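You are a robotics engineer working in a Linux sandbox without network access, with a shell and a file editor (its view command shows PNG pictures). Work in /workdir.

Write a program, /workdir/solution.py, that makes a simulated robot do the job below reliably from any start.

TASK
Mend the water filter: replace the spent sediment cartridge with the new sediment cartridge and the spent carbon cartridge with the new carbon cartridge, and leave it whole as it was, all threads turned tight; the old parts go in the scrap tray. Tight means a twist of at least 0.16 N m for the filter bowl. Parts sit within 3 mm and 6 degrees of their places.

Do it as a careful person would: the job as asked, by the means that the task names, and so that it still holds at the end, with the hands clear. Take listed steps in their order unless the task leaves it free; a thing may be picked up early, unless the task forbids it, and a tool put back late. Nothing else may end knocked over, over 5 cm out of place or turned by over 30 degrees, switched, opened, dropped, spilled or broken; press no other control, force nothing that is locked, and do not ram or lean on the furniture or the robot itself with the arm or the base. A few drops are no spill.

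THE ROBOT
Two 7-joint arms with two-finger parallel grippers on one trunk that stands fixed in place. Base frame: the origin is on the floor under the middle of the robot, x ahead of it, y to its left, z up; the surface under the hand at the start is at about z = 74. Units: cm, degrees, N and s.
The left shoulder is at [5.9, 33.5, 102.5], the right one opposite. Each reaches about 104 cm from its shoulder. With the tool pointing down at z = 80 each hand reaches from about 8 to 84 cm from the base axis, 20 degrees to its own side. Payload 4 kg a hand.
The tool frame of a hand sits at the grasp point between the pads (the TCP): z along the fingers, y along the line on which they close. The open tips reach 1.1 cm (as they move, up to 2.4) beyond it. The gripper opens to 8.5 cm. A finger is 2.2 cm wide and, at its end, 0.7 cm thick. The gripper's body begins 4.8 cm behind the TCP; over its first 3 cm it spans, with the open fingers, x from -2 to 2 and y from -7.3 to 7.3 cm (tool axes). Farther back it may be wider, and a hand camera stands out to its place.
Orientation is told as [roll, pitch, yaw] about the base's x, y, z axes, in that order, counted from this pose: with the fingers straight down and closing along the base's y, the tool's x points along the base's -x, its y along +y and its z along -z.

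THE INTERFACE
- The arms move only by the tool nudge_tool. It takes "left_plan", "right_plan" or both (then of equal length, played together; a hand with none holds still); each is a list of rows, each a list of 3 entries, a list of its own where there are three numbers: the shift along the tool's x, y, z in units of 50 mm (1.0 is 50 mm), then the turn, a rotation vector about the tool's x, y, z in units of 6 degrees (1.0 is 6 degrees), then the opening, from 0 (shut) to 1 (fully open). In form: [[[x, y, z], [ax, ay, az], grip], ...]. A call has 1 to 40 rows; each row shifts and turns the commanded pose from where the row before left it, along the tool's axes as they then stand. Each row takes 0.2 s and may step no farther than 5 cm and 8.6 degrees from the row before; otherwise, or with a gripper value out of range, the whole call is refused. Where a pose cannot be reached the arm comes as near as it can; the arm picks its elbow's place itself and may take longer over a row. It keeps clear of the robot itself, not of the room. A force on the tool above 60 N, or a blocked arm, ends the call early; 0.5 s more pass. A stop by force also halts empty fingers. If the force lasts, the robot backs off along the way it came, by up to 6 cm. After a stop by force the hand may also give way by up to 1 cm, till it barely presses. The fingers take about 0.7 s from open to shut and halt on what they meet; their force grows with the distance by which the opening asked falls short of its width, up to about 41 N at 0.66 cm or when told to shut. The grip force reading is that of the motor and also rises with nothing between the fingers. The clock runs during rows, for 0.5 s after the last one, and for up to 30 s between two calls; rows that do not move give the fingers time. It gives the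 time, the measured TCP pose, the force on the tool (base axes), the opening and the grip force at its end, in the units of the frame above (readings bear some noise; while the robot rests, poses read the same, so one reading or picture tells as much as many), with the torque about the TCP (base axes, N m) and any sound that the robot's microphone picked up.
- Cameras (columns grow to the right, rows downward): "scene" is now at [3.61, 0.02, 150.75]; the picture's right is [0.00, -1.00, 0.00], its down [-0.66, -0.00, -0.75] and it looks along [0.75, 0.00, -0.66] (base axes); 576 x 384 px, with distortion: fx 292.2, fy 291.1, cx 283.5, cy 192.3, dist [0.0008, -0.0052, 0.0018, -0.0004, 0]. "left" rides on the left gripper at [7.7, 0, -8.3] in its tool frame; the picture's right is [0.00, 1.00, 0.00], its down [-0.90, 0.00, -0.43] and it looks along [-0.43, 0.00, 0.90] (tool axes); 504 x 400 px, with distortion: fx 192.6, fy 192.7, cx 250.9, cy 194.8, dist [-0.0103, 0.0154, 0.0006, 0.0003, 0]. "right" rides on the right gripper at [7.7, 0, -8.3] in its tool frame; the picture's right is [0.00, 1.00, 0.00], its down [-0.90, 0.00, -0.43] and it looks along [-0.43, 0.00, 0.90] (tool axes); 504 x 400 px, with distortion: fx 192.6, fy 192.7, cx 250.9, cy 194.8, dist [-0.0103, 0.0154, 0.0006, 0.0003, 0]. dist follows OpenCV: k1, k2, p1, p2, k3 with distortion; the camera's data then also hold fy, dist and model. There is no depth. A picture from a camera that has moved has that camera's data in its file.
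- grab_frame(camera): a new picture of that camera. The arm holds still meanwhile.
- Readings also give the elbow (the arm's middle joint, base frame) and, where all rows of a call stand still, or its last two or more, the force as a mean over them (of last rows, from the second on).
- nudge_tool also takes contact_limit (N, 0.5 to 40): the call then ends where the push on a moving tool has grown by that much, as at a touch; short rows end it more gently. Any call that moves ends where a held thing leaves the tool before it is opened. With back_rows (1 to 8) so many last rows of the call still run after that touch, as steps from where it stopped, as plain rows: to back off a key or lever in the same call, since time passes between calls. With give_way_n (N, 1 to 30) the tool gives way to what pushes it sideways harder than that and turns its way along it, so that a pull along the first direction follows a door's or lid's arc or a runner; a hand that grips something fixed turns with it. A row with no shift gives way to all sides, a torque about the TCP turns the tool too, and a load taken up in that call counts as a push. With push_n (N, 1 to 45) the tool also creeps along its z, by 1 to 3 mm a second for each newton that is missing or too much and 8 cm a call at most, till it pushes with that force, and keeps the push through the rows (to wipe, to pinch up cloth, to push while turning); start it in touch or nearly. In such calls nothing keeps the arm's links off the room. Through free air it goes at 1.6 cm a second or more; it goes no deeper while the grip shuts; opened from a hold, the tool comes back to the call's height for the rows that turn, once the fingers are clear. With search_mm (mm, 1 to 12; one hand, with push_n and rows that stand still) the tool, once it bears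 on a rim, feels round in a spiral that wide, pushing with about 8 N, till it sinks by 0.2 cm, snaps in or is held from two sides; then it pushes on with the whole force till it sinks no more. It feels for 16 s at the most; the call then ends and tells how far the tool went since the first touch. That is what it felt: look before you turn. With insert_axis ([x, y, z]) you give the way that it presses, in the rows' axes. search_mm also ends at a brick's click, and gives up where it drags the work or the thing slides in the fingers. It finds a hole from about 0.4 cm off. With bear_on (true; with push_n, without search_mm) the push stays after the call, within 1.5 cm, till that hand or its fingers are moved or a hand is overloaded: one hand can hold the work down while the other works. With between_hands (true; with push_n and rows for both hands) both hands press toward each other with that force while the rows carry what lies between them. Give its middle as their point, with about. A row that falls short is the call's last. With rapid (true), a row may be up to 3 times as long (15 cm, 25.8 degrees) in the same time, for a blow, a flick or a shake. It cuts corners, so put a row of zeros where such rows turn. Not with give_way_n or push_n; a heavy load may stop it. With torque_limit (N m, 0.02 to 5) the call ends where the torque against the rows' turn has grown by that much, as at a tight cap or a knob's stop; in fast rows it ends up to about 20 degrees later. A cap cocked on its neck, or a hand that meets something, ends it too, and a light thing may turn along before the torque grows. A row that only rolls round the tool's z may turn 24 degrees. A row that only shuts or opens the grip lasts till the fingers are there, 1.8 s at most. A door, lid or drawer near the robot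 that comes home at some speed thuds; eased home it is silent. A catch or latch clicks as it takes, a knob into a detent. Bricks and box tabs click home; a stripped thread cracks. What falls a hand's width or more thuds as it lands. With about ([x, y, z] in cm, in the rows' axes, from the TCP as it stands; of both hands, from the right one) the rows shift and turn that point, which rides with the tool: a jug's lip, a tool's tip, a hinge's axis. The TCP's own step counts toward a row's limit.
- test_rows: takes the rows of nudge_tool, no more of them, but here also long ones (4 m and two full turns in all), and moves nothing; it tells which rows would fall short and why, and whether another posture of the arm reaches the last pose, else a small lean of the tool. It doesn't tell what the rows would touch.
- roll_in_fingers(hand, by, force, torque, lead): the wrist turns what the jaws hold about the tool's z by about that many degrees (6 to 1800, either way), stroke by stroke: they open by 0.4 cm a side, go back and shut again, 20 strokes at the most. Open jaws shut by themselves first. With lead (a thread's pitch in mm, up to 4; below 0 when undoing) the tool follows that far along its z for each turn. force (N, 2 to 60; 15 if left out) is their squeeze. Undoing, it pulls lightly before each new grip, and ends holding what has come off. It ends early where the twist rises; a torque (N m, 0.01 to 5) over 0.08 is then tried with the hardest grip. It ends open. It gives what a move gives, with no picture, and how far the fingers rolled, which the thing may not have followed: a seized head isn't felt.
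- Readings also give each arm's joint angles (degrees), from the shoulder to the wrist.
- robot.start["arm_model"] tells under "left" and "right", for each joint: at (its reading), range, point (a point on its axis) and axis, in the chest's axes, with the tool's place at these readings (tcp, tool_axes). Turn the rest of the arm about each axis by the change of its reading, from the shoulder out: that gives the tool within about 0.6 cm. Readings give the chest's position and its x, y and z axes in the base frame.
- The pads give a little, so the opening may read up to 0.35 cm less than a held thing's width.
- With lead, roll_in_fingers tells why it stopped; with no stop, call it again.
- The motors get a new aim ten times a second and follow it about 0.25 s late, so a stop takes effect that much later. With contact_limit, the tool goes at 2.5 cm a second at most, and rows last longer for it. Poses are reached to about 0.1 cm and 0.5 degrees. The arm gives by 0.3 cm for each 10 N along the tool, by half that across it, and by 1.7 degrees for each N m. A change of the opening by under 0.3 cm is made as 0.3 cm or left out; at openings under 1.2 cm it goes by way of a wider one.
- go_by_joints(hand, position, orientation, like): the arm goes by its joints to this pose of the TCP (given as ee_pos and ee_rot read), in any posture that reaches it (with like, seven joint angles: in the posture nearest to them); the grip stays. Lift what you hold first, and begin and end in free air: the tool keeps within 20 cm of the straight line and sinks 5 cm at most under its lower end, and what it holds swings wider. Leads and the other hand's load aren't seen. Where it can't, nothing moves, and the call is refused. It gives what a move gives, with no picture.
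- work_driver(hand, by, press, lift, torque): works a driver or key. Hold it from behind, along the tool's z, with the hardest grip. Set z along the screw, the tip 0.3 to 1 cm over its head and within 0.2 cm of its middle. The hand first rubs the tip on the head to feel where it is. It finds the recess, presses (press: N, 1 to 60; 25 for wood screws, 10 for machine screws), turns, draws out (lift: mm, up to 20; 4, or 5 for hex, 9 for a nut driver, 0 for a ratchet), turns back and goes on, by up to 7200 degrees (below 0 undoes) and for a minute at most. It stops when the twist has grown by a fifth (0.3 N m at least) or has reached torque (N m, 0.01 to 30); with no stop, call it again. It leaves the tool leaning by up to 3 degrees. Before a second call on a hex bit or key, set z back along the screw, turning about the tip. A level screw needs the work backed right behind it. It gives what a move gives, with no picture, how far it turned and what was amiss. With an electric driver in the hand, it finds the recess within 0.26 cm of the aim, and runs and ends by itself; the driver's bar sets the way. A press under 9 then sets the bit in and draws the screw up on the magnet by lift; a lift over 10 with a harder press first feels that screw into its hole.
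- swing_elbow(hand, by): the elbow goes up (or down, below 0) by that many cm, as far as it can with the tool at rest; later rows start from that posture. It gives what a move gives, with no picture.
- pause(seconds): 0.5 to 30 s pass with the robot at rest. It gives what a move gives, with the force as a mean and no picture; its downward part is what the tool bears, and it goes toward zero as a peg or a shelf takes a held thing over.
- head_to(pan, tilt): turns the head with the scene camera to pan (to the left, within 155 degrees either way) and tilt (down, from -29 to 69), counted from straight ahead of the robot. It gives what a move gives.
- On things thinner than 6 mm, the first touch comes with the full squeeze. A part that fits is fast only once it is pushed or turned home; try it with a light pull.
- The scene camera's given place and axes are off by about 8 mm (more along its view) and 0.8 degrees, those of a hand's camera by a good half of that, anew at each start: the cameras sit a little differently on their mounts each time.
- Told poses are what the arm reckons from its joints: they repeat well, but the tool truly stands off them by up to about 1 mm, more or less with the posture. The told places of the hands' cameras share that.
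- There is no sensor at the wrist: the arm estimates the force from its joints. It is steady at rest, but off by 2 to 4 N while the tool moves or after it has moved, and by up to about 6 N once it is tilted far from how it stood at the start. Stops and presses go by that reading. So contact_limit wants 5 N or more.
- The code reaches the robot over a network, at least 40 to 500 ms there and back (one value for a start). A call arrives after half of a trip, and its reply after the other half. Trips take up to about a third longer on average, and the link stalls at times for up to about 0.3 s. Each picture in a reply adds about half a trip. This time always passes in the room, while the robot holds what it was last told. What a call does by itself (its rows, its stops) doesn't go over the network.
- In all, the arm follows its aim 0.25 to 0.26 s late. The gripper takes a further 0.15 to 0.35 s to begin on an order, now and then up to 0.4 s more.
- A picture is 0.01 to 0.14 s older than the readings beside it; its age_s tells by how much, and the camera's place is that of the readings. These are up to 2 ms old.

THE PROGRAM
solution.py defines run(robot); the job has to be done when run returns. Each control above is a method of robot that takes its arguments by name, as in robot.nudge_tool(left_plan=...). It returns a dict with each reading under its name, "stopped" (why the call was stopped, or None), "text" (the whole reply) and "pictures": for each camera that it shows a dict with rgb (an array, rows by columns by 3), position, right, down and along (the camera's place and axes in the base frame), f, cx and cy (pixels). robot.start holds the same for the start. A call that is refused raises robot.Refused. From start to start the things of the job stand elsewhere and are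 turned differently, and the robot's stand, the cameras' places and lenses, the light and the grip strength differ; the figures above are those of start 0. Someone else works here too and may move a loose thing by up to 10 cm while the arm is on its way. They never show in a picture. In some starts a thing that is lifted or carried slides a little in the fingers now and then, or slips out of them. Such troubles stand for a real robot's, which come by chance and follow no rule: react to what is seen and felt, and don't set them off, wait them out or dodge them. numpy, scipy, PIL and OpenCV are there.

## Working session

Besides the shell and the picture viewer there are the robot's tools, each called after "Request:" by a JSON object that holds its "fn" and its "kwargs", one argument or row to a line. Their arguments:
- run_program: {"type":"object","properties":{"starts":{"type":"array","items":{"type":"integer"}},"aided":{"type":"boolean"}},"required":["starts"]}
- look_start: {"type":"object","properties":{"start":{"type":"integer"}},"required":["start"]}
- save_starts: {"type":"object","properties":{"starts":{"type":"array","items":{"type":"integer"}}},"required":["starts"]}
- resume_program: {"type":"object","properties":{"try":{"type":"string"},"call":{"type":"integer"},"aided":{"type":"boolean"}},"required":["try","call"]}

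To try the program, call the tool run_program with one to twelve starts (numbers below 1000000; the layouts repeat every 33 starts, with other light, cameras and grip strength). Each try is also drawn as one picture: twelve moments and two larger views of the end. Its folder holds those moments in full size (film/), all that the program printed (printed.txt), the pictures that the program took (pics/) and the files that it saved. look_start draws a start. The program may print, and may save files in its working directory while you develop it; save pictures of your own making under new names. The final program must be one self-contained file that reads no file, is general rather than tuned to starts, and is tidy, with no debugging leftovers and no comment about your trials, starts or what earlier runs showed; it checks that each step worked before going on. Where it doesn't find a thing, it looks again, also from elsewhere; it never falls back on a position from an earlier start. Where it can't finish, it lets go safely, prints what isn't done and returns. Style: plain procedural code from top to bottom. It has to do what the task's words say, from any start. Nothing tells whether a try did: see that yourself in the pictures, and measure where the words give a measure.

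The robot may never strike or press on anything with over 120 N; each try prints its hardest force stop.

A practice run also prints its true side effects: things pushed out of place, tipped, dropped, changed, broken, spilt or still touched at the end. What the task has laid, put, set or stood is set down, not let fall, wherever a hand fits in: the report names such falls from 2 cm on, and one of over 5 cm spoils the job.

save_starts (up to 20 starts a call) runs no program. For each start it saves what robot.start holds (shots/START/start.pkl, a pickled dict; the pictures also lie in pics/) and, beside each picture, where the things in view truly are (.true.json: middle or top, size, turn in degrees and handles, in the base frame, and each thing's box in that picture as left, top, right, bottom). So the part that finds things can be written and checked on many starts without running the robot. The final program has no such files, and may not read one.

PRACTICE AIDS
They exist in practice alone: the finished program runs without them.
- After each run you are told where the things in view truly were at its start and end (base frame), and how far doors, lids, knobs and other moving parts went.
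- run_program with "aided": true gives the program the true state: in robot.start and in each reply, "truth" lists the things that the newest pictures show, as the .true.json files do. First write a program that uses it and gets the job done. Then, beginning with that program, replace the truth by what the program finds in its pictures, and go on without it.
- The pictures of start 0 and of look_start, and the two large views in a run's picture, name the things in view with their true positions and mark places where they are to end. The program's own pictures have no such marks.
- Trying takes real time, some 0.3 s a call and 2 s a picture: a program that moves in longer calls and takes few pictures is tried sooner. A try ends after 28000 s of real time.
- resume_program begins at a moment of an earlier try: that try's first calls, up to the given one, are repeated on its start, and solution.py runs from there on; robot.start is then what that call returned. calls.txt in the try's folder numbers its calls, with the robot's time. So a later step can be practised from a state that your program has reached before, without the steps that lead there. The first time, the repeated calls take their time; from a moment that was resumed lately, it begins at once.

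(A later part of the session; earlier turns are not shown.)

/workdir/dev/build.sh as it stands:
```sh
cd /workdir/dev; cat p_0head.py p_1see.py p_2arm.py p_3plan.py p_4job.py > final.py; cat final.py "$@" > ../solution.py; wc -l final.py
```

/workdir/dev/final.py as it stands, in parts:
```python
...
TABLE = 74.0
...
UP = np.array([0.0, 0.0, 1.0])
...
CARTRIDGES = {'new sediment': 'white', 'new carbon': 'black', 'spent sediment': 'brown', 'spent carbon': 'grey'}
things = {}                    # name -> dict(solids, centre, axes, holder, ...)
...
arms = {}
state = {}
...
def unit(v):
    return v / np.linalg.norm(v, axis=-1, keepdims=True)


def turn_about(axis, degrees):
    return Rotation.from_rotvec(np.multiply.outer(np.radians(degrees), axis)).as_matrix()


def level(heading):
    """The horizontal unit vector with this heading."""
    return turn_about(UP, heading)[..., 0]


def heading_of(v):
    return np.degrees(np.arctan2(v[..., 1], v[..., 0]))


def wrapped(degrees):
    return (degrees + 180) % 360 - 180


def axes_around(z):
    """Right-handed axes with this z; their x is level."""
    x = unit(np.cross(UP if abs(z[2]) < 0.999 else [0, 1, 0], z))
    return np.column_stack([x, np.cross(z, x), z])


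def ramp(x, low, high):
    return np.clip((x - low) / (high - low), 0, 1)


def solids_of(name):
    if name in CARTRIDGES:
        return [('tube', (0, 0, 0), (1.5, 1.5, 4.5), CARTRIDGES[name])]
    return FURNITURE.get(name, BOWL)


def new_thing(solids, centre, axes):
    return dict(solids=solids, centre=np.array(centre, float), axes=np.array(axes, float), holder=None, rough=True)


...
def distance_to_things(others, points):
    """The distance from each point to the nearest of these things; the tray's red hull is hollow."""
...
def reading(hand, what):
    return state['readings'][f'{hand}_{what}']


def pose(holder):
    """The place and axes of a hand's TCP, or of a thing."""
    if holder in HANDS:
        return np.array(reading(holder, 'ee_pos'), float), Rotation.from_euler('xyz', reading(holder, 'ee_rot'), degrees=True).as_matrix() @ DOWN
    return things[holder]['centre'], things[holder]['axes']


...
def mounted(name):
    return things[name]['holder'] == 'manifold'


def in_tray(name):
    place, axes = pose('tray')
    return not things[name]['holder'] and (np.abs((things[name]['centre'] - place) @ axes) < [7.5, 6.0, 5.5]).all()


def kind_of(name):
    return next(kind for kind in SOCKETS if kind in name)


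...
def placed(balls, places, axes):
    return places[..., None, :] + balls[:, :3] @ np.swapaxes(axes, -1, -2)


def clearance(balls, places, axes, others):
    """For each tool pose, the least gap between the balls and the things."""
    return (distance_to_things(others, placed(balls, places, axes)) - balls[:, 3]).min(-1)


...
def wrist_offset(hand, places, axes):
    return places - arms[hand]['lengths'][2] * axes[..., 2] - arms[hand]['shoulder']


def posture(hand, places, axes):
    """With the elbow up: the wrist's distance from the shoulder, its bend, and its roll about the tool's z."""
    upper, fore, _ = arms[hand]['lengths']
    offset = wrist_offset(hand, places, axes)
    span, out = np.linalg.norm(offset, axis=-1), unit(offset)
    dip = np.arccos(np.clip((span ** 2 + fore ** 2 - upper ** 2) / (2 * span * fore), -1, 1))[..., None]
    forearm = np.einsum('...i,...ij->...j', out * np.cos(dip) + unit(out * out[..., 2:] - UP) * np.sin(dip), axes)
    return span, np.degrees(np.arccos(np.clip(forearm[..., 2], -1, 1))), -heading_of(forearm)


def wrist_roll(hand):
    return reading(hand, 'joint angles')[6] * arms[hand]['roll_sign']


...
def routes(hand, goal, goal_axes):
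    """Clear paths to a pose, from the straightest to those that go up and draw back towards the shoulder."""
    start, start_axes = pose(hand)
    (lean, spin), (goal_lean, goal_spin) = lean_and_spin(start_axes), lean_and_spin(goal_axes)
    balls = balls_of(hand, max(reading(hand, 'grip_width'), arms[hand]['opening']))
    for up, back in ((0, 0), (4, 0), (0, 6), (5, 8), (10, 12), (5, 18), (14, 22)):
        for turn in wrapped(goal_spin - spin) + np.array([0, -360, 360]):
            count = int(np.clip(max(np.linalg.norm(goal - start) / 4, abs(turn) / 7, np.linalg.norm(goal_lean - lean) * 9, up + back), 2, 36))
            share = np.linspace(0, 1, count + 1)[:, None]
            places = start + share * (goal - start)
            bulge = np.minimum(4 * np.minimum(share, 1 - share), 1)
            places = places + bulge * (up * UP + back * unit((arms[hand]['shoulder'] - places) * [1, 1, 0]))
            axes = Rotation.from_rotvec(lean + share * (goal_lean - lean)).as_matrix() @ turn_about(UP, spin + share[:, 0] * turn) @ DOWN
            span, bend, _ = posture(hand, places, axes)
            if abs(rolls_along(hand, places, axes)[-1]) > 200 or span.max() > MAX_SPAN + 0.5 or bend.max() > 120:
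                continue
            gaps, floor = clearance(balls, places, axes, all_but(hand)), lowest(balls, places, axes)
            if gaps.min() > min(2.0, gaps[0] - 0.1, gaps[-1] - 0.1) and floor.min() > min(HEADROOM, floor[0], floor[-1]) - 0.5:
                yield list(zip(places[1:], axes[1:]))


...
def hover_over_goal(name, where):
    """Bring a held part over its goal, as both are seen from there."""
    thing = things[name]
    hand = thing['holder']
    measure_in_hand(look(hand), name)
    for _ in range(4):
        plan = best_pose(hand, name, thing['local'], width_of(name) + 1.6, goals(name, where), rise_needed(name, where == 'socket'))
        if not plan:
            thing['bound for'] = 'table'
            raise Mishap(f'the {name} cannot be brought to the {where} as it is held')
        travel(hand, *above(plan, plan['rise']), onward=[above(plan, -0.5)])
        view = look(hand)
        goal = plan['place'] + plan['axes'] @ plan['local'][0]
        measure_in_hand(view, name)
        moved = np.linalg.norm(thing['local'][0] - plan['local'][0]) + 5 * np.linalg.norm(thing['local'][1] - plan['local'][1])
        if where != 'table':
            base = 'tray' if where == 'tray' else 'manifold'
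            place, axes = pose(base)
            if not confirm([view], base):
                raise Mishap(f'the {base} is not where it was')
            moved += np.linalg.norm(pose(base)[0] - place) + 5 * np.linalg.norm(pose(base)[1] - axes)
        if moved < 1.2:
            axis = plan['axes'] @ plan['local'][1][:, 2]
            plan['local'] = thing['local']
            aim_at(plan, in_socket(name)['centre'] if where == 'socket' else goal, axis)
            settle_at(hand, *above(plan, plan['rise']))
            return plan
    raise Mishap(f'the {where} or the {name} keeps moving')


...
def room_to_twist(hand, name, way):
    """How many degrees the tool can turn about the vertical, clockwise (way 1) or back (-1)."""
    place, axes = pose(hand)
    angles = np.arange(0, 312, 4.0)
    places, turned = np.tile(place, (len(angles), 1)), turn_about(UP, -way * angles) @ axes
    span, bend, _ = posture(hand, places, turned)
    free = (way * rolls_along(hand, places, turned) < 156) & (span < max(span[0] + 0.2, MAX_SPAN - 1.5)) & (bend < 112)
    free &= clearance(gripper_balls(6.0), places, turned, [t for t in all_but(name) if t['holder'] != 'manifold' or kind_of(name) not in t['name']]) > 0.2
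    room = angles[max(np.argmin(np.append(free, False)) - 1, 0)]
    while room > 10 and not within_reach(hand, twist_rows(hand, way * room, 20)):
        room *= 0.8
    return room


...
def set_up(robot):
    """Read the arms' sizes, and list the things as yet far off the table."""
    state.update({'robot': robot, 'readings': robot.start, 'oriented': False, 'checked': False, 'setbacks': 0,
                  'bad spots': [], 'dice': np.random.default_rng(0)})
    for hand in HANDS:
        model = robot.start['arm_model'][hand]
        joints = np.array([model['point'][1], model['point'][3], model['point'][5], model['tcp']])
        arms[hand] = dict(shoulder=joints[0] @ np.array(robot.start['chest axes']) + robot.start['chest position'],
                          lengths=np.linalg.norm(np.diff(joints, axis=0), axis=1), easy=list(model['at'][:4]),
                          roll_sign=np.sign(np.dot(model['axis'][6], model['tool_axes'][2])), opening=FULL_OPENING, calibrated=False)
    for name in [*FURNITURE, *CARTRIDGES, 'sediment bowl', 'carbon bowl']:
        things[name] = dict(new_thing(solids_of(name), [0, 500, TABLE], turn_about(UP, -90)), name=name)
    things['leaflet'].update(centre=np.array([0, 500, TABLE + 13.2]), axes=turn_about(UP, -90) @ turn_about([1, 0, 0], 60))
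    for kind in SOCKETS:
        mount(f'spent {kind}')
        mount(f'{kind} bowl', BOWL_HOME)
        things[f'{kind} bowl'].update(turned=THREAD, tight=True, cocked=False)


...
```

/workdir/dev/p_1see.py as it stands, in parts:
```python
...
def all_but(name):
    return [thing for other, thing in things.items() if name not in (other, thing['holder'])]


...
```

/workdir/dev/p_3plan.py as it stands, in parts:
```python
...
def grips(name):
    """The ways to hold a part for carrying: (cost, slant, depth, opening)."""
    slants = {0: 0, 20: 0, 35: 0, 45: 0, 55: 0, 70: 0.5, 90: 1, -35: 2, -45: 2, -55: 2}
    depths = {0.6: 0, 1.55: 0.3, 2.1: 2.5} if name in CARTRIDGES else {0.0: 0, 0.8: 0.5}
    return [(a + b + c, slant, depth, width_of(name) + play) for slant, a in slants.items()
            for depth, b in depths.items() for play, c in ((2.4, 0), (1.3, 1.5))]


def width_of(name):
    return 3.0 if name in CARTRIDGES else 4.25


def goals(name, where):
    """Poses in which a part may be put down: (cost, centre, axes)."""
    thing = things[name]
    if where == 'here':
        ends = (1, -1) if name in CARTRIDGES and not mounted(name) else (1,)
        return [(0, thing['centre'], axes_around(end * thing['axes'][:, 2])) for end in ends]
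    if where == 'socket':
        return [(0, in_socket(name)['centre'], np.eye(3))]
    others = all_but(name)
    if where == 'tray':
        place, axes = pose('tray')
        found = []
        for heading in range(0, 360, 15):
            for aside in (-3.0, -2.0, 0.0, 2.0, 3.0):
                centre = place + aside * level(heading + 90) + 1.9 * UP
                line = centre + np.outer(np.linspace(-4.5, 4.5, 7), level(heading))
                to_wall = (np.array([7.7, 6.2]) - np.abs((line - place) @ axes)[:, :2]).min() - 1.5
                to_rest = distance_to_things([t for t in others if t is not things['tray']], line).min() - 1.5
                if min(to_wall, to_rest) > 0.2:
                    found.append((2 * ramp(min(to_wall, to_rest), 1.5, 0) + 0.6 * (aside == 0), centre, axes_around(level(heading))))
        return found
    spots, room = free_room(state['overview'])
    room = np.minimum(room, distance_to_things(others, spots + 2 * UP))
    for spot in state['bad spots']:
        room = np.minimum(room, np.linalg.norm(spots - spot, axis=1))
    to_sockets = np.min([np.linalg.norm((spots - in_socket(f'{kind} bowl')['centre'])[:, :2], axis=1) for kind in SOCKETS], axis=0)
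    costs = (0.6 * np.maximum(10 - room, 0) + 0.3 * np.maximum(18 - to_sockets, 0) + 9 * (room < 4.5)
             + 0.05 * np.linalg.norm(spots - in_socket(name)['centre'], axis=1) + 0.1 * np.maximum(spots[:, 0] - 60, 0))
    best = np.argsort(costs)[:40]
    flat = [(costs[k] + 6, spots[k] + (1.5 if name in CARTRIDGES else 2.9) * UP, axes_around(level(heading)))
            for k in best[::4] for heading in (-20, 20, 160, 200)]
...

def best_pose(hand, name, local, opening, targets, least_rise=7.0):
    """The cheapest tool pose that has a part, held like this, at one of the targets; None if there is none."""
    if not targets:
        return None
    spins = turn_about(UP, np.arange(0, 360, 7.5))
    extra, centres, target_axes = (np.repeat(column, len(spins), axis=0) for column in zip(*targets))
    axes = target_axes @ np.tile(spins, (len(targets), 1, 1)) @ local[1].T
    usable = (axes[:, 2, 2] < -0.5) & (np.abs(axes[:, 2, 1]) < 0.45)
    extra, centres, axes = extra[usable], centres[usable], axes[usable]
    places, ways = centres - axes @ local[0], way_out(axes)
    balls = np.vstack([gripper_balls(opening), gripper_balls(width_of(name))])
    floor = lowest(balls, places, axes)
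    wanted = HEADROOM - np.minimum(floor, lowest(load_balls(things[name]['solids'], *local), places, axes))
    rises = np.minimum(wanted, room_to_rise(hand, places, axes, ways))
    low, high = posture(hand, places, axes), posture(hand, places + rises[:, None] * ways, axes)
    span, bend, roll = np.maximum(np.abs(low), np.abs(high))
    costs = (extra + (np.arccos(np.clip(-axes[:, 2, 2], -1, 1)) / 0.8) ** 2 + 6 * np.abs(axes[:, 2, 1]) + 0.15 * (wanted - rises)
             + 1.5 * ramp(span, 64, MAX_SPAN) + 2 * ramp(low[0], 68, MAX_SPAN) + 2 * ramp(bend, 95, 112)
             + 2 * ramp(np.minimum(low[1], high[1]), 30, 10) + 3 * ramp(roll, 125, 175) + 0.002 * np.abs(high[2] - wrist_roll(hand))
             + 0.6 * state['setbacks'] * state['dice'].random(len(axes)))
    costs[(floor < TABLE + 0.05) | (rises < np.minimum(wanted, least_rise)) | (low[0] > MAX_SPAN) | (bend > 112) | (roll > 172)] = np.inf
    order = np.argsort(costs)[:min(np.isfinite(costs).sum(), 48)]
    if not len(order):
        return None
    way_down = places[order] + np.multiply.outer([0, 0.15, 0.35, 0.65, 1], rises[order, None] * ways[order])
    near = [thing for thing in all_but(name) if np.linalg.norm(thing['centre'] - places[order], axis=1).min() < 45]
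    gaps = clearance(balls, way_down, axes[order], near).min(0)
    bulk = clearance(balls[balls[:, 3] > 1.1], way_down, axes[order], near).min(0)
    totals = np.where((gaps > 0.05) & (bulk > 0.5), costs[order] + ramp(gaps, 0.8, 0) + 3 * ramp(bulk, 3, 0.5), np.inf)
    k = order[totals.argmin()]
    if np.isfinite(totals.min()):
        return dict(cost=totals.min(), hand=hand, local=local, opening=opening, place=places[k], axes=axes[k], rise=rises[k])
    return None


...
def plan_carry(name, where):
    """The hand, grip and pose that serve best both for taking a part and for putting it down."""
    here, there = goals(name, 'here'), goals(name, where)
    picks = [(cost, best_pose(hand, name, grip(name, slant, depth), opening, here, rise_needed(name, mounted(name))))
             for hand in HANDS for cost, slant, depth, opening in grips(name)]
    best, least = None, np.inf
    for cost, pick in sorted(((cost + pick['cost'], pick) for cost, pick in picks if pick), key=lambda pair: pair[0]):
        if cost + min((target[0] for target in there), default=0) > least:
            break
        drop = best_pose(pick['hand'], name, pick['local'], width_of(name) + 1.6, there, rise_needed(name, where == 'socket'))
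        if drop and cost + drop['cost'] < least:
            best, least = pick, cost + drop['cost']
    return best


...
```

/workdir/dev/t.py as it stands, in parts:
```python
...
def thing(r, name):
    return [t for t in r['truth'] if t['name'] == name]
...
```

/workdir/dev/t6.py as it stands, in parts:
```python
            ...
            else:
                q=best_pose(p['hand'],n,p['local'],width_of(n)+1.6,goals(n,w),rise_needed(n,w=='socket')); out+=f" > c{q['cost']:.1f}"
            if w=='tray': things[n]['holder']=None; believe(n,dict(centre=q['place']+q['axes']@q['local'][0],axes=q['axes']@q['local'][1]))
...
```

```bash
cd /workdir/dev; cat > ed.py <<'E'
import glob
def rep(a,b,n=1):
    hits=[f for f in sorted(glob.glob('/workdir/dev/p_*.py')) if a in open(f).read()]
    assert hits, 'not found: '+a[:70]
    for f in hits:
        s=open(f).read(); assert n==0 or (len(hits)==1 and s.count(a)==1), 'many: '+a[:70]
        open(f,'w').write(s.replace(a,b))
def func(name,text):
    for f in sorted(glob.glob('/workdir/dev/p_*.py')):
        s=open(f).read(); k='\ndef '+name+'('
        if k in s:
            a=s.index(k)+1; b=s.find('\n\n\n',a); b=len(s) if b<0 else b+3
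            open(f,'w').write(s[:a]+(text.strip('\n')+('\n\n\n' if b<len(s) or s.endswith('\n\n\n') else '\n') if text else '')+s[b:]); return
    raise Exception('no func '+name)
E
python3 - <<'E'
from ed import *
func('posture','''
def posture(hand, places, axes):
    """With the elbow up: the wrist's distance from the shoulder, its bend, its roll about the tool's z,
    and the forearm's swivel."""
    upper, fore, _ = arms[hand]['lengths']
    offset = wrist_offset(hand, places, axes)
    span, out = np.linalg.norm(offset, axis=-1), unit(offset)
    dip = np.arccos(np.clip((span ** 2 + fore ** 2 - upper ** 2) / (2 * span * fore), -1, 1))[..., None]
    below = unit(out * out[..., 2:] - UP)
    frame = np.stack([below * np.cos(dip) - out * np.sin(dip), np.cross(out, below), out * np.cos(dip) + below * np.sin(dip)], -2)
    tool = frame @ axes
    return span, np.degrees(np.arccos(np.clip(tool[..., 2, 2], -1, 1))), -heading_of(tool[..., 2, :]), heading_of(tool[..., 2])
''')
rep("span, bend, _ = posture(hand, places, axes)","span, bend, _, _ = posture(hand, places, axes)")
rep("span, bend, _ = posture(hand, places, turned)","span, bend, _, _ = posture(hand, places, turned)")
rep("span, bend, roll = np.maximum","span, bend, roll, swivel = np.maximum")
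rep("+ 3 * ramp(roll, 125, 175) + 0.002 * np.abs(high[2] - wrist_roll(hand))\n             + 0.6","+ 3 * ramp(roll, 125, 175) + 3 * ramp(swivel, 100, 160)\n             + 0.002 * np.abs(high[2] - wrist_roll(hand)) + 0.6")
rep("55: 0, 70: 0.5,","55: 0.4, 70: 0.8,")
rep("""    order = np.argsort(costs)[:min(np.isfinite(costs).sum(), 48)]
    if not len(order):
        return None
    way_down = places[order] + np.multiply.outer([0, 0.15, 0.35, 0.65, 1], rises[order, None] * ways[order])
    near = [thing for thing in all_but(name) if np.linalg.norm(thing['centre'] - places[order], axis=1).min() < 45]
    gaps = clearance(balls, way_down, axes[order], near).min(0)
    bulk = clearance(balls[balls[:, 3] > 1.1], way_down, axes[order], near).min(0)
    totals = np.where((gaps > 0.05) & (bulk > 0.5), costs[order] + ramp(gaps, 0.8, 0) + 3 * ramp(bulk, 3, 0.5), np.inf)
    k = order[totals.argmin()]
    if np.isfinite(totals.min()):
        return dict(cost=totals.min(), hand=hand, local=local, opening=opening, place=places[k], axes=axes[k], rise=rises[k])
    return None
""","""    ranked = np.argsort(costs)[:min(np.isfinite(costs).sum(), 160)]
    for first in range(0, len(ranked), 32):
        batch = ranked[first:first + 32]
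        way_down = places[batch] + np.multiply.outer([0, 0.15, 0.35, 0.65, 1], rises[batch, None] * ways[batch])
        gaps = (distance_to_things(obstacles(name, places[batch]), placed(balls, way_down, axes[batch])) - balls[:, 3]).min(0)
        tips, bulk = gaps.min(1), gaps[:, balls[:, 3] > 1.1].min(1)
        totals = np.where((tips > 0.05) & (bulk > 0.5), costs[batch] + ramp(tips, 0.8, 0) + 3 * ramp(bulk, 3, 0.5), np.inf)
        k = batch[totals.argmin()]
        if np.isfinite(totals.min()):
            return dict(cost=totals.min(), hand=hand, local=local, opening=opening, place=places[k], axes=axes[k], rise=rises[k])
    return None
""")
rep("def best_pose(",'''def obstacles(name, places):
    """What a hand that handles a part near these places has to keep clear of."""
    return [thing for other, thing in things.items()
            if other != name and np.linalg.norm(thing['centre'] - places, axis=-1).min() < 45
            and not (mounted(other) and kind_of(other) == kind_of(name))
            and not (other in CARTRIDGES and in_tray(other))]


def best_pose(''')
rep("[t for t in all_but(name) if t['holder'] != 'manifold' or kind_of(name) not in t['name']]","obstacles(name, places)")
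rep("things[name] = dict(new_thing(solids_of(name), [0, 500, TABLE], turn_about(UP, -90)), name=name)","things[name] = new_thing(solids_of(name), [0, 500, TABLE], turn_about(UP, -90))")
s=open('p_3plan.py').read()
a=s.index("    others = all_but(name)\n    if where == 'tray':"); b=s.index("    spots, room = free_room")
s=s[:a]+"""    return tray_goals(name) if where == 'tray' else table_goals(name)


def tray_goals(name):
    \"\"\"A cartridge lies best in one half of the tray, in line with its walls.\"\"\"
    place, axes = pose('tray')
    rest = [thing for thing in all_but(name) if thing is not things['tray']]
    found = []
    for turn in range(0, 360, 15):
        heading, askew = heading_of(axes[:, 0]) + turn, abs(wrapped(4 * turn)) / 4
        half_way = 2.8 + 0.8 * abs(level(turn)[1])
        for aside in (-1, -0.6, 0, 0.6, 1):
            centre = place + aside * half_way * level(heading + 90) + 1.9 * UP
            line = centre + np.outer(np.linspace(-4.5, 4.5, 7), level(heading))
            to_wall = (np.array([7.7, 6.2]) - np.abs((line - place) @ axes)[:, :2]).min() - 1.3
            to_rest = distance_to_things(rest, line).min() - 1.5
            if to_wall > 0:
                cost = ramp(to_wall, 1, 0) + 5 * ramp(to_rest, 2, -1) + 1 - abs(aside) + askew / 30
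                found.append((cost, centre, axes_around(level(heading))))
    return found


def table_goals(name):
    \"\"\"Bare spots near a part's socket, yet out of the way of the work there. Bowls had better stand.\"\"\"
    others = all_but(name)
"""+s[b:]
s=s.replace("    others = all_but(name)\n    spots, room","    spots, room").replace("distance_to_things(others, spots + 2 * UP)","distance_to_things(all_but(name), spots + 2 * UP)")
open('p_3plan.py','w').write(s)
rep("width_of(name) + 1.6, there","width_of(name) + 1.1, there")
rep("width_of(name) + 1.6, goals(name, where)","width_of(name) + 1.1, goals(name, where)")
E
sh build.sh; sed -i 's/width_of(n)+1.6/width_of(n)+1.1/' t6.py; python3 t6.py > o.txt; grep -c relay o.txt; grep relay o.txt | cut -c1-220; head -12 o.txt; grep -o "> c[0-9]*" o.txt | sort | uniq -c
```

```text
1390 final.py
1
  T r c0.1 s-0 l0 y0 o6.4 r10 | l c1.6 s55 l55 y0 o5.4 r11 > c3.8 | NONE relay r c2.0 s90 l0 y-0 o5.4 r15[ 67.8 -36.4  75.5][1.   0.03 0.  ] | r c0.1 s-0 l0 y0 o6.7 r15 > c0.1
0
  T l c0.2 s-0 l0 y0 o6.4 r10 | l c1.9 s55 l55 y0 o5.4 r11 > c6.3 | r c2.1 s55 l35 y-0 o5.4 r15 > c1.6 | l c0.1 s-0 l0 y0 o6.7 r15 > c0.2
  T l c1.2 s-0 l0 y0 o6.4 r10 | l c1.6 s55 l55 y0 o5.4 r11 > c11.3 | r c0.9 s55 l35 y-0 o5.4 r15 > c1.6 | l c0.3 s20 l20 y0 o6.7 r15 > c0.3 6.3
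1
  T l c0.6 s-0 l0 y0 o6.4 r10 | l c1.8 s55 l55 y0 o5.4 r11 > c4.4 | l c2.2 s35 l55 y-0 o5.4 r15 > c1.0 | l c0.3 s20 l20 y0 o6.7 r15 > c0.3
  T r c0.1 s-0 l0 y0 o6.4 r10 | l c1.6 s55 l55 y0 o5.4 r11 > c9.4 | r c0.0 s-0 l0 y0 o5.4 r14 > c0.1 | r c0.0 s-0 l0 y0 o6.7 r15 > c0.1 8.3
2
  T l c0.7 s-0 l0 y0 o6.4 r10 | l c1.9 s55 l55 y0 o5.4 r11 > c4.2 | r c0.6 s20 l20 y0 o5.4 r15 > c1.0 | l c0.3 s20 l20 y0 o6.7 r15 > c0.3
  T r c0.8 s-0 l0 y0 o6.4 r10 | l c1.6 s55 l55 y0 o5.4 r11 > c9.2 | r c0.3 s20 l20 y0 o5.4 r14 > c0.2 | l c0.3 s20 l20 y0 o6.7 r15 > c0.3 7.6
3
  T l c0.8 s-0 l0 y0 o6.4 r10 | l c1.8 s55 l55 y0 o5.4 r11 > c3.8 | r c0.2 s20 l20 y0 o5.4 r14 > c0.2 | r c0.2 s20 l20 y0 o6.7 r15 > c0.2
  T r c0.1 s-0 l0 y0 o6.4 r10 | l c1.6 s55 l55 y0 o5.4 r11 > c8.8 | r c3.6 s55 l35 y-0 o5.4 r15 > c1.6 | r c0.0 s-0 l0 y0 o6.7 r15 > c0.0 7.2
     96 > c0
     34 > c1
      3 > c10
      3 > c11
      2 > c12
      1 > c2
     13 > c3
      9 > c4
      7 > c5
      3 > c6
      1 > c7
     13 > c8
     12 > c9/workdir/dev/t6.py:8: RuntimeWarning: invalid value encountered in arccos
  l=np.degrees(np.arccos(-p['axes'][2,2])); sl=np.degrees(np.arctan2(-p['local'][1][0,2],-p['local'][1][2,2]))
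```

```bash
cd /workdir/dev
cat > hook.py <<'E'


# ---- dev hook
import pickle, time, builtins, traceback
np.set_printoptions(precision=2, suppress=True, linewidth=170)
LOG = open('log.txt', 'w'); DEV = dict(n=0, calls=0, truth=[], views=[])
def log(*a):
    builtins.print(f"[{DEV['calls']}|{state['readings']['time_s']:.0f}]", *a, file=LOG); LOG.flush()
def print(*a):
    log('##', *a)
    if not str(a[0])[0].isdigit(): builtins.print(*a)
def truth_of(name, c):
    key = {'manifold': 'filter manifold', 'tray': 'scrap'}.get(name, 'filter bowl' if 'bowl' in name else name + ' cartridge')
    l = [t for t in DEV['truth'] if t['name'] == key]
    return min(l, key=lambda t: np.linalg.norm(np.array(t.get('centre', t.get('top'))) - c)) if l else None
def off(name, th):
    c = th['centre'] + (4.88 * th['axes'][:, 2] if 'bowl' in name else 3.1 * UP if name == 'manifold' else 0.4 * UP if name == 'tray' else 0)
    t = truth_of(name, c)
    return f"err {c - t.get('centre', t.get('top'))} tilt {np.degrees(np.arccos(min(1, abs(th['axes'][2, 2])))):.0f}/{t.get('tilt')}" if t else ''
_command = command
def command(control, **k):
    DEV['calls'] += 1
    r = _command(control, **k)
    if 'pictures' in r and r['pictures'] and r.get('truth'): DEV['truth'] = r['truth']
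    if control == 'grab_frame': DEV['pic'] = r['pictures'][k['camera']]
    if control == 'test_rows' and 'fall short' in r['text']: log('   test:', r['text'][:130])
    if control == 'go_by_joints': log('   JOINTS', k['hand'])
    snd = [l for l in r['text'].split('\n') if 'sound' in l.lower() or 'heard' in l]
    if snd: log('   SOUND', snd)
    if control == 'nudge_tool' and (r['stopped'] or 'torque_limit' in k):
        h = 'left' if 'left_plan' in k else 'right'; log('   stop:', (r['stopped'] or '')[:40], r[h + '_ee_pos'], 'F', r[h + '_force'], 'Tz', r[h + '_ft_torque'][2], 'w', r[h + '_grip_width'], len(k[h + '_plan']))
    return r
_look = look
def look(cam):
    v = _look(cam); DEV['n'] += 1; v['n'] = DEV['n']
    cv2.imwrite(f"v{v['n']:03d}.jpg", DEV['pic']['rgb'][..., ::-1], [1, 97])
    pickle.dump(dict(pic={k: x for k, x in DEV['pic'].items() if k != 'rgb'}, cam=cam, truth=DEV['truth'], things=things, mounts=mounts, tint=wood_tint, arms=arms,
                     readings={k: x for k, x in state['readings'].items() if k not in ('pictures', 'arm_model')}), open(f"v{v['n']:03d}.pkl", 'wb'))
    return v
_measure = measure
def measure(views, name, guess, freedom, **o):
    f, s = _measure(views, name, guess, freedom, **o)
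    if not DEV.get('quiet'): log(f"   v{views[-1]['n']} {views[0]['camera'][0]} {name} {s:.2f} d{f['centre'] - guess['centre']}", off(name, f))
    return f, s
_search = search
def search(views, name):
    DEV['quiet'] = True; f, s = _search(views, name); DEV['quiet'] = False
    log(f"   v{views[-1]['n']} {views[0]['camera'][0]} SEARCH {name} {s:.2f}", f and f['centre'], f and off(name, f)); return f, s
def dplan(p):
    return f"{p['hand']} c{p['cost']:.1f} slant{np.degrees(np.arctan2(-p['local'][1][0,2],-p['local'][1][2,2])):.0f} lean{np.degrees(np.arccos(-p['axes'][2,2])):.0f} y{np.degrees(p['axes'][2,1]):.0f} o{p['opening']:.1f} r{p['rise']:.0f} {p['place']} post{np.array(posture(p['hand'],p['place'],p['axes'])).round()}"
_reach_for = reach_for
def reach_for(name, plan):
    log('   plan', dplan(plan)); _reach_for(name, plan); log('   at', pose(plan['hand'])[0] - plan['place'], reading(plan['hand'], 'joint angles'))
_hover = hover_over_goal
def hover_over_goal(name, where):
    p = _hover(name, where); log('   drop', dplan(p), reading(p['hand'], 'joint angles')[4:]); return p
_feel = feel_way
def feel_way(hand, place, axes, beyond=0.0):
    s = _feel(hand, place, axes, beyond)
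    if beyond or abs(s) > 0.2: log(f'   feel short {s:.2f}')
    return s
_borne = twist_borne
def twist_borne(hand):
    t = _borne(hand); log(f'   borne {t:.2f}', [round(x['turned']) for x in things.values() if 'turned' in x]); return t
_run = run
def run(robot):
    t0 = time.process_time()
    try: _run(robot)
    except Exception: log(traceback.format_exc()); builtins.print(traceback.format_exc()[-600:])
    builtins.print('end', state['readings']['time_s'], 'cpu', round(time.process_time() - t0))
E
sh build.sh hook.py
```

```text
1390 final.py
```

```bash
cd /workdir/dev; python3 - <<'E'
from ed import *
rep("balls[:, 3] > 1.1","balls[:, 3] > 1.5")
rep("""        half_way = 2.8 + 0.8 * abs(level(turn)[1])
        for aside in (-1, -0.6, 0, 0.6, 1):
            centre = place + aside * half_way * level(heading + 90) + 1.9 * UP""","""        for aside, extra in ((-2.6, 0), (2.6, 0), (-1.6, 1.5), (1.6, 1.5), (0, 3)):
            centre = place + aside * level(heading + 90) + 1.9 * UP""")
rep("cost = ramp(to_wall, 1, 0) + 5 * ramp(to_rest, 2, -1) + 1 - abs(aside) + askew / 30","cost = extra + ramp(to_wall, 1, 0) + 5 * ramp(to_rest, 2, -1) + askew / 30")
rep("55: 0.4, 70: 0.8,","55: 0.6, 70: 1.0,")
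E
sh build.sh hook.py; python3 t6.py 0 1 2 3 5 10 16 23 32 2>/dev/null | cut -c1-130 | grep T
```

```text
1389 final.py
  T l c0.2 s-0 l0 y0 o6.4 r10 | l c1.7 s55 l55 y0 o5.4 r11 > c3.8 | r c2.1 s55 l35 y-0 o5.4 r15 > c1.6 | l c0.1 s-0 l0 y0 o6.7 r15
  T l c1.1 s-0 l0 y0 o6.4 r10 | l c1.6 s55 l55 y0 o5.4 r11 > c5.4 | r c0.9 s55 l35 y-0 o5.4 r15 > c1.6 | l c0.3 s20 l20 y0 o6.7 r1
  T l c0.6 s-0 l0 y0 o6.4 r10 | l c1.8 s55 l55 y0 o5.4 r11 > c2.2 | l c2.2 s35 l55 y-0 o5.4 r15 > c0.7 | l c0.3 s20 l20 y0 o6.7 r1
  T r c0.1 s-0 l0 y0 o6.4 r10 | l c1.6 s55 l55 y0 o5.4 r11 > c3.3 | r c0.0 s-0 l0 y0 o5.4 r14 > c0.1 | r c0.0 s-0 l0 y0 o6.7 r15 >
  T l c0.7 s-0 l0 y0 o6.4 r10 | l c1.9 s55 l55 y0 o5.4 r11 > c1.9 | r c0.7 s35 l35 y0 o5.4 r15 > c0.6 | l c0.3 s20 l20 y0 o6.7 r15
  T r c0.7 s-0 l0 y0 o6.4 r10 | l c1.6 s55 l55 y0 o5.4 r11 > c2.9 | r c0.3 s20 l20 y0 o5.4 r14 > c0.2 | r c0.3 s20 l20 y0 o6.7 r15
  T l c0.8 s-0 l0 y0 o6.4 r10 | l c1.1 s45 l45 y0 o5.4 r11 > c3.1 | r c0.2 s20 l20 y0 o5.4 r14 > c0.2 | r c0.2 s20 l20 y0 o6.7 r15
  T r c0.0 s-0 l0 y0 o6.4 r10 | l c1.6 s55 l55 y0 o5.4 r11 > c2.9 | r c3.6 s55 l35 y-0 o5.4 r15 > c1.6 | r c0.0 s-0 l0 y0 o6.7 r15
  T l c0.8 s-0 l0 y0 o6.4 r10 | l c1.1 s45 l45 y0 o5.4 r11 > c4.1 | r c5.5 s55 l38 y-15 o5.4 r15 > c1.6 | l c0.3 s20 l20 y0 o6.7 r
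  T r c1.1 s-0 l0 y0 o6.4 r10 | l c2.9 s55 l55 y0 o5.4 r11 > c4.3 | l c2.6 s35 l55 y-0 o5.4 r15 > c0.7 | r c0.3 s20 l20 y0 o6.7 r1
  T r c0.2 s-0 l0 y0 o6.4 r10 | l c1.8 s55 l55 y0 o5.4 r11 > c1.8 | l c2.5 s35 l55 y-0 o5.4 r15 > c0.7 | r c0.1 s-0 l0 y0 o6.7 r15
  T r c0.1 s-0 l0 y0 o6.4 r10 | r c1.1 s45 l45 y0 o5.4 r11 > c5.4 | r c3.4 s55 l38 y-15 o5.4 r15 > c1.7 | r c0.1 s-0 l0 y0 o6.7 r1
  T l c0.1 s-0 l0 y0 o6.4 r10 | l c1.1 s45 l45 y0 o5.4 r11 > c3.8 | r c0.6 s35 l35 y0 o5.4 r14 > c0.6 | l c0.1 s-0 l0 y0 o6.7 r15 
  T l c0.4 s-20 l20 y0 o6.4 r10 | l c2.8 s55 l55 y0 o5.4 r11 > c4.0 | r c2.1 s45 l45 y-0 o5.4 r15 > c1.4 | l c0.3 s20 l20 y0 o6.7 
  T l c0.1 s-0 l0 y0 o6.4 r10 | l c1.6 s55 l55 y0 o5.4 r11 > c3.5 | r c0.6 s35 l35 y0 o5.4 r14 > c1.1 | l c0.1 s-0 l0 y0 o6.7 r15 
  T l c0.4 s-20 l20 y0 o6.4 r10 | l c2.1 s55 l55 y0 o5.4 r11 > c5.3 | r c1.3 s45 l45 y-0 o5.4 r15 > c1.5 | l c0.2 s20 l20 y0 o6.7 
  T l c1.2 s-0 l0 y0 o6.4 r10 | l c1.8 s55 l55 y0 o5.4 r11 > c4.1 | r c2.8 s55 l35 y-0 o5.4 r15 > c1.8 | l c0.2 s20 l20 y0 o6.7 r1
  T r c0.5 s-20 l20 y0 o6.4 r10 | l c1.6 s55 l55 y0 o5.4 r11 > c4.2 | r c3.9 s45 l45 y-0 o5.4 r15 > c1.0 | r c0.2 s20 l20 y0 o6.7 
```

```bash
cd /workdir; cat dev/p_0head.py
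```

```text
"""Replace both cartridges of a two-stage water filter.

For each socket: unscrew the bowl and stand it on the table, lay the spent cartridge in the scrap
tray, seat the new one, and screw the bowl on again until it is felt to be tight.
Things are found by colour and measured by fitting the outlines of simple solids to the pictures.
Units: cm, degrees, N. The z of a bowl or a cartridge is its long axis, from foot to top.
"""
import cv2
import numpy as np
from scipy.spatial.transform import Rotation

TABLE = 74.0
SEATED = 8.9                   # heights over the table: the middle of a cartridge in its socket,
BOWL_HOME = 4.6                # the rim of a tight bowl,
BOWL_LOOSE = 5.7               # and the rim of one that only rests on the thread
HEADROOM = 89.0                # above this height a hand is clear of all but the leaflet
SOCKETS = {'sediment': -5.5, 'carbon': 5.5}
PITCH = 0.3
THREAD = 1090.0                # degrees from loose to tight
TIGHT = 0.3                    # N m, with a margin over what is asked
FULL_OPENING = 8.5
MAX_SPAN = 72.4                # from shoulder to wrist, short of a straight elbow
SURE = 0.55                    # the least figure for which a fitted thing counts as seen
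UP = np.array([0.0, 0.0, 1.0])
DOWN = np.diag([-1.0, 1.0, -1.0])
HANDS = {'left': 1, 'right': -1}

# Solids: (shape, centre, half sizes, colour). Those without a colour count only as obstacles.
MANIFOLD = [('box', (0, 0, 0.87), (11.45, 4.77, 0), 'steel'),
            ('box', (0, 0, 2.36), (9.1, 2.9, 1.45), 'dark'),
            ('box', (0, 0, 2.4), (11.2, 0.9, 0.9), None),
            ('tube', (-5.5, 0, 5.0), (2.2, 2.2, 1.2), None),
            ('tube', (5.5, 0, 5.0), (2.2, 2.2, 1.2), None)]
BOWL = [('tube', (0, 0, 0.81), (2.86, 2.86, 0.76), 'blue'),
        ('tube', (0, 0, 5.4), (2.15, 2.15, 3.85), 'glass')]
TRAY = ([('box', (0, 0, 1.75), (8.5, 7.0, 1.75), 'red'), ('box', (0, 0, 0.2), (8.0, 6.5, 0.2), None)]
        + [('box', (8.0 * side, 0, 1.7), (0.3, 6.8, 1.6), None) for side in (-1, 1)]
        + [('box', (0, 6.5 * side, 1.7), (8.3, 0.3, 1.6), None) for side in (-1, 1)])
LEAFLET = [('box', (0, 0, 0), (21.0, 15.0, 0), 'paper'), ('box', (0, -2, -4.3), (21.0, 12.0, 4.0), None)]
FURNITURE = {'leaflet': LEAFLET, 'manifold': MANIFOLD, 'tray': TRAY}
CARTRIDGES = {'new sediment': 'white', 'new carbon': 'black', 'spent sediment': 'brown', 'spent carbon': 'grey'}

things = {}                    # name -> dict(solids, centre, axes, holder, ...)
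mounts = {camera: np.zeros(6) for camera in ('left', 'right', 'scene')}      # corrections to the cameras' places
wood_tint = {}
arms = {}
state = {}


class Mishap(Exception):
    """A step did not go as planned."""


# ---------------------------------------------------------------- geometry

def unit(v):
    return v / np.linalg.norm(v, axis=-1, keepdims=True)


def turn_about(axis, degrees):
    return Rotation.from_rotvec(np.multiply.outer(np.radians(degrees), axis)).as_matrix()


def level(heading):
    """The horizontal unit vector with this heading."""
    return turn_about(UP, heading)[..., 0]


def heading_of(v):
    return np.degrees(np.arctan2(v[..., 1], v[..., 0]))


def wrapped(degrees):
    return (degrees + 180) % 360 - 180


def axes_around(z):
    """Right-handed axes with this z; their x is level."""
    x = unit(np.cross(UP if abs(z[2]) < 0.999 else [0, 1, 0], z))
    return np.column_stack([x, np.cross(z, x), z])


def ramp(x, low, high):
    return np.clip((x - low) / (high - low), 0, 1)


def solids_of(name):
    if name in CARTRIDGES:
        return [('tube', (0, 0, 0), (1.5, 1.5, 4.5), CARTRIDGES[name])]
    return FURNITURE.get(name, BOWL)


def new_thing(solids, centre, axes):
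    return dict(solids=solids, centre=np.array(centre, float), axes=np.array(axes, float), holder=None, rough=True)


def distance_to_solid(thing, solid, points):
    shape, centre, half, _ = solid
    local = (points - thing['centre']) @ thing['axes'] - centre
    if shape == 'box':
        gap = np.abs(local) - half
    else:
        gap = np.stack([np.hypot(local[..., 0], local[..., 1]) - half[0], np.abs(local[..., 2]) - half[2]], -1)
    return np.linalg.norm(np.maximum(gap, 0), axis=-1) + np.minimum(gap.max(-1), 0)


def distance_to_things(others, points):
    """The distance from each point to the nearest of these things; the tray's red hull is hollow."""
    nearest = np.full(points.shape[:-1], 99.0)
    for thing in others:
        for solid in thing['solids']:
            if solid[3] != 'red':
                nearest = np.minimum(nearest, distance_to_solid(thing, solid, points))
    return nearest


def tip_reach(opening):
    """How far the finger tips stand beyond the TCP."""
    return 2.4 - 1.3 * (max(opening - 0.8, 0) / 7.7) ** 2


def gripper_balls(opening):
    """Rows of x, y, z, radius in the tool frame that fill out the fingers, hand, camera and wrist."""
    tip, pad = tip_reach(opening), opening / 2
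    balls = []
    for side in (-1, 1):
        balls += [(x, side * (pad + 0.35), tip - 0.25, 0.35) for x in (-0.85, 0, 0.85)]
        balls += [(x, side * (pad + r), tip - back, r) for x in (-0.6, 0.6) for back, r in ((1.1, 0.5), (2.0, 0.6), (3.0, 0.7))]
        balls += [(x, side * (pad + out), tip - back, r) for x in (-0.7, 0.7) for out, back, r in ((1.4, 4.3, 1.2), (2.2, 5.8, 1.3))]
        balls += [(x, side * (pad / 2 + 1.2), -4.9, 1.0) for x in (-1.0, 1.0)]
        balls += [(0, side * (pad / 2 + 3.4), -7.0, 2.0), (0, side * 1.6, -7.2, 2.4)]
    balls += [(0, 0, z, 4.0) for z in (-10, -13)] + [(0, 0, z, 4.8) for z in (-17, -22, -27, -32)]
    balls += [(7.7, 0, -9.3, 2.4), (5.0, 0, -11.5, 2.0)] + [(5.8, y, -16.5, 2.6) for y in (-2.6, 0, 2.6)]
    return np.array(balls)


def load_balls(solids, centre, axes):
    """Balls along the walls of a bowl or cartridge in this pose."""
    points = [np.add(middle, (half[0] - 0.4) * level(angle) + z * (half[2] - 0.4) * UP)
              for _, middle, half, _ in solids for angle in range(0, 360, 60) for z in (-1, 0, 1)]
    return np.column_stack([points @ axes.T + centre, np.full(len(points), 0.5)])
```

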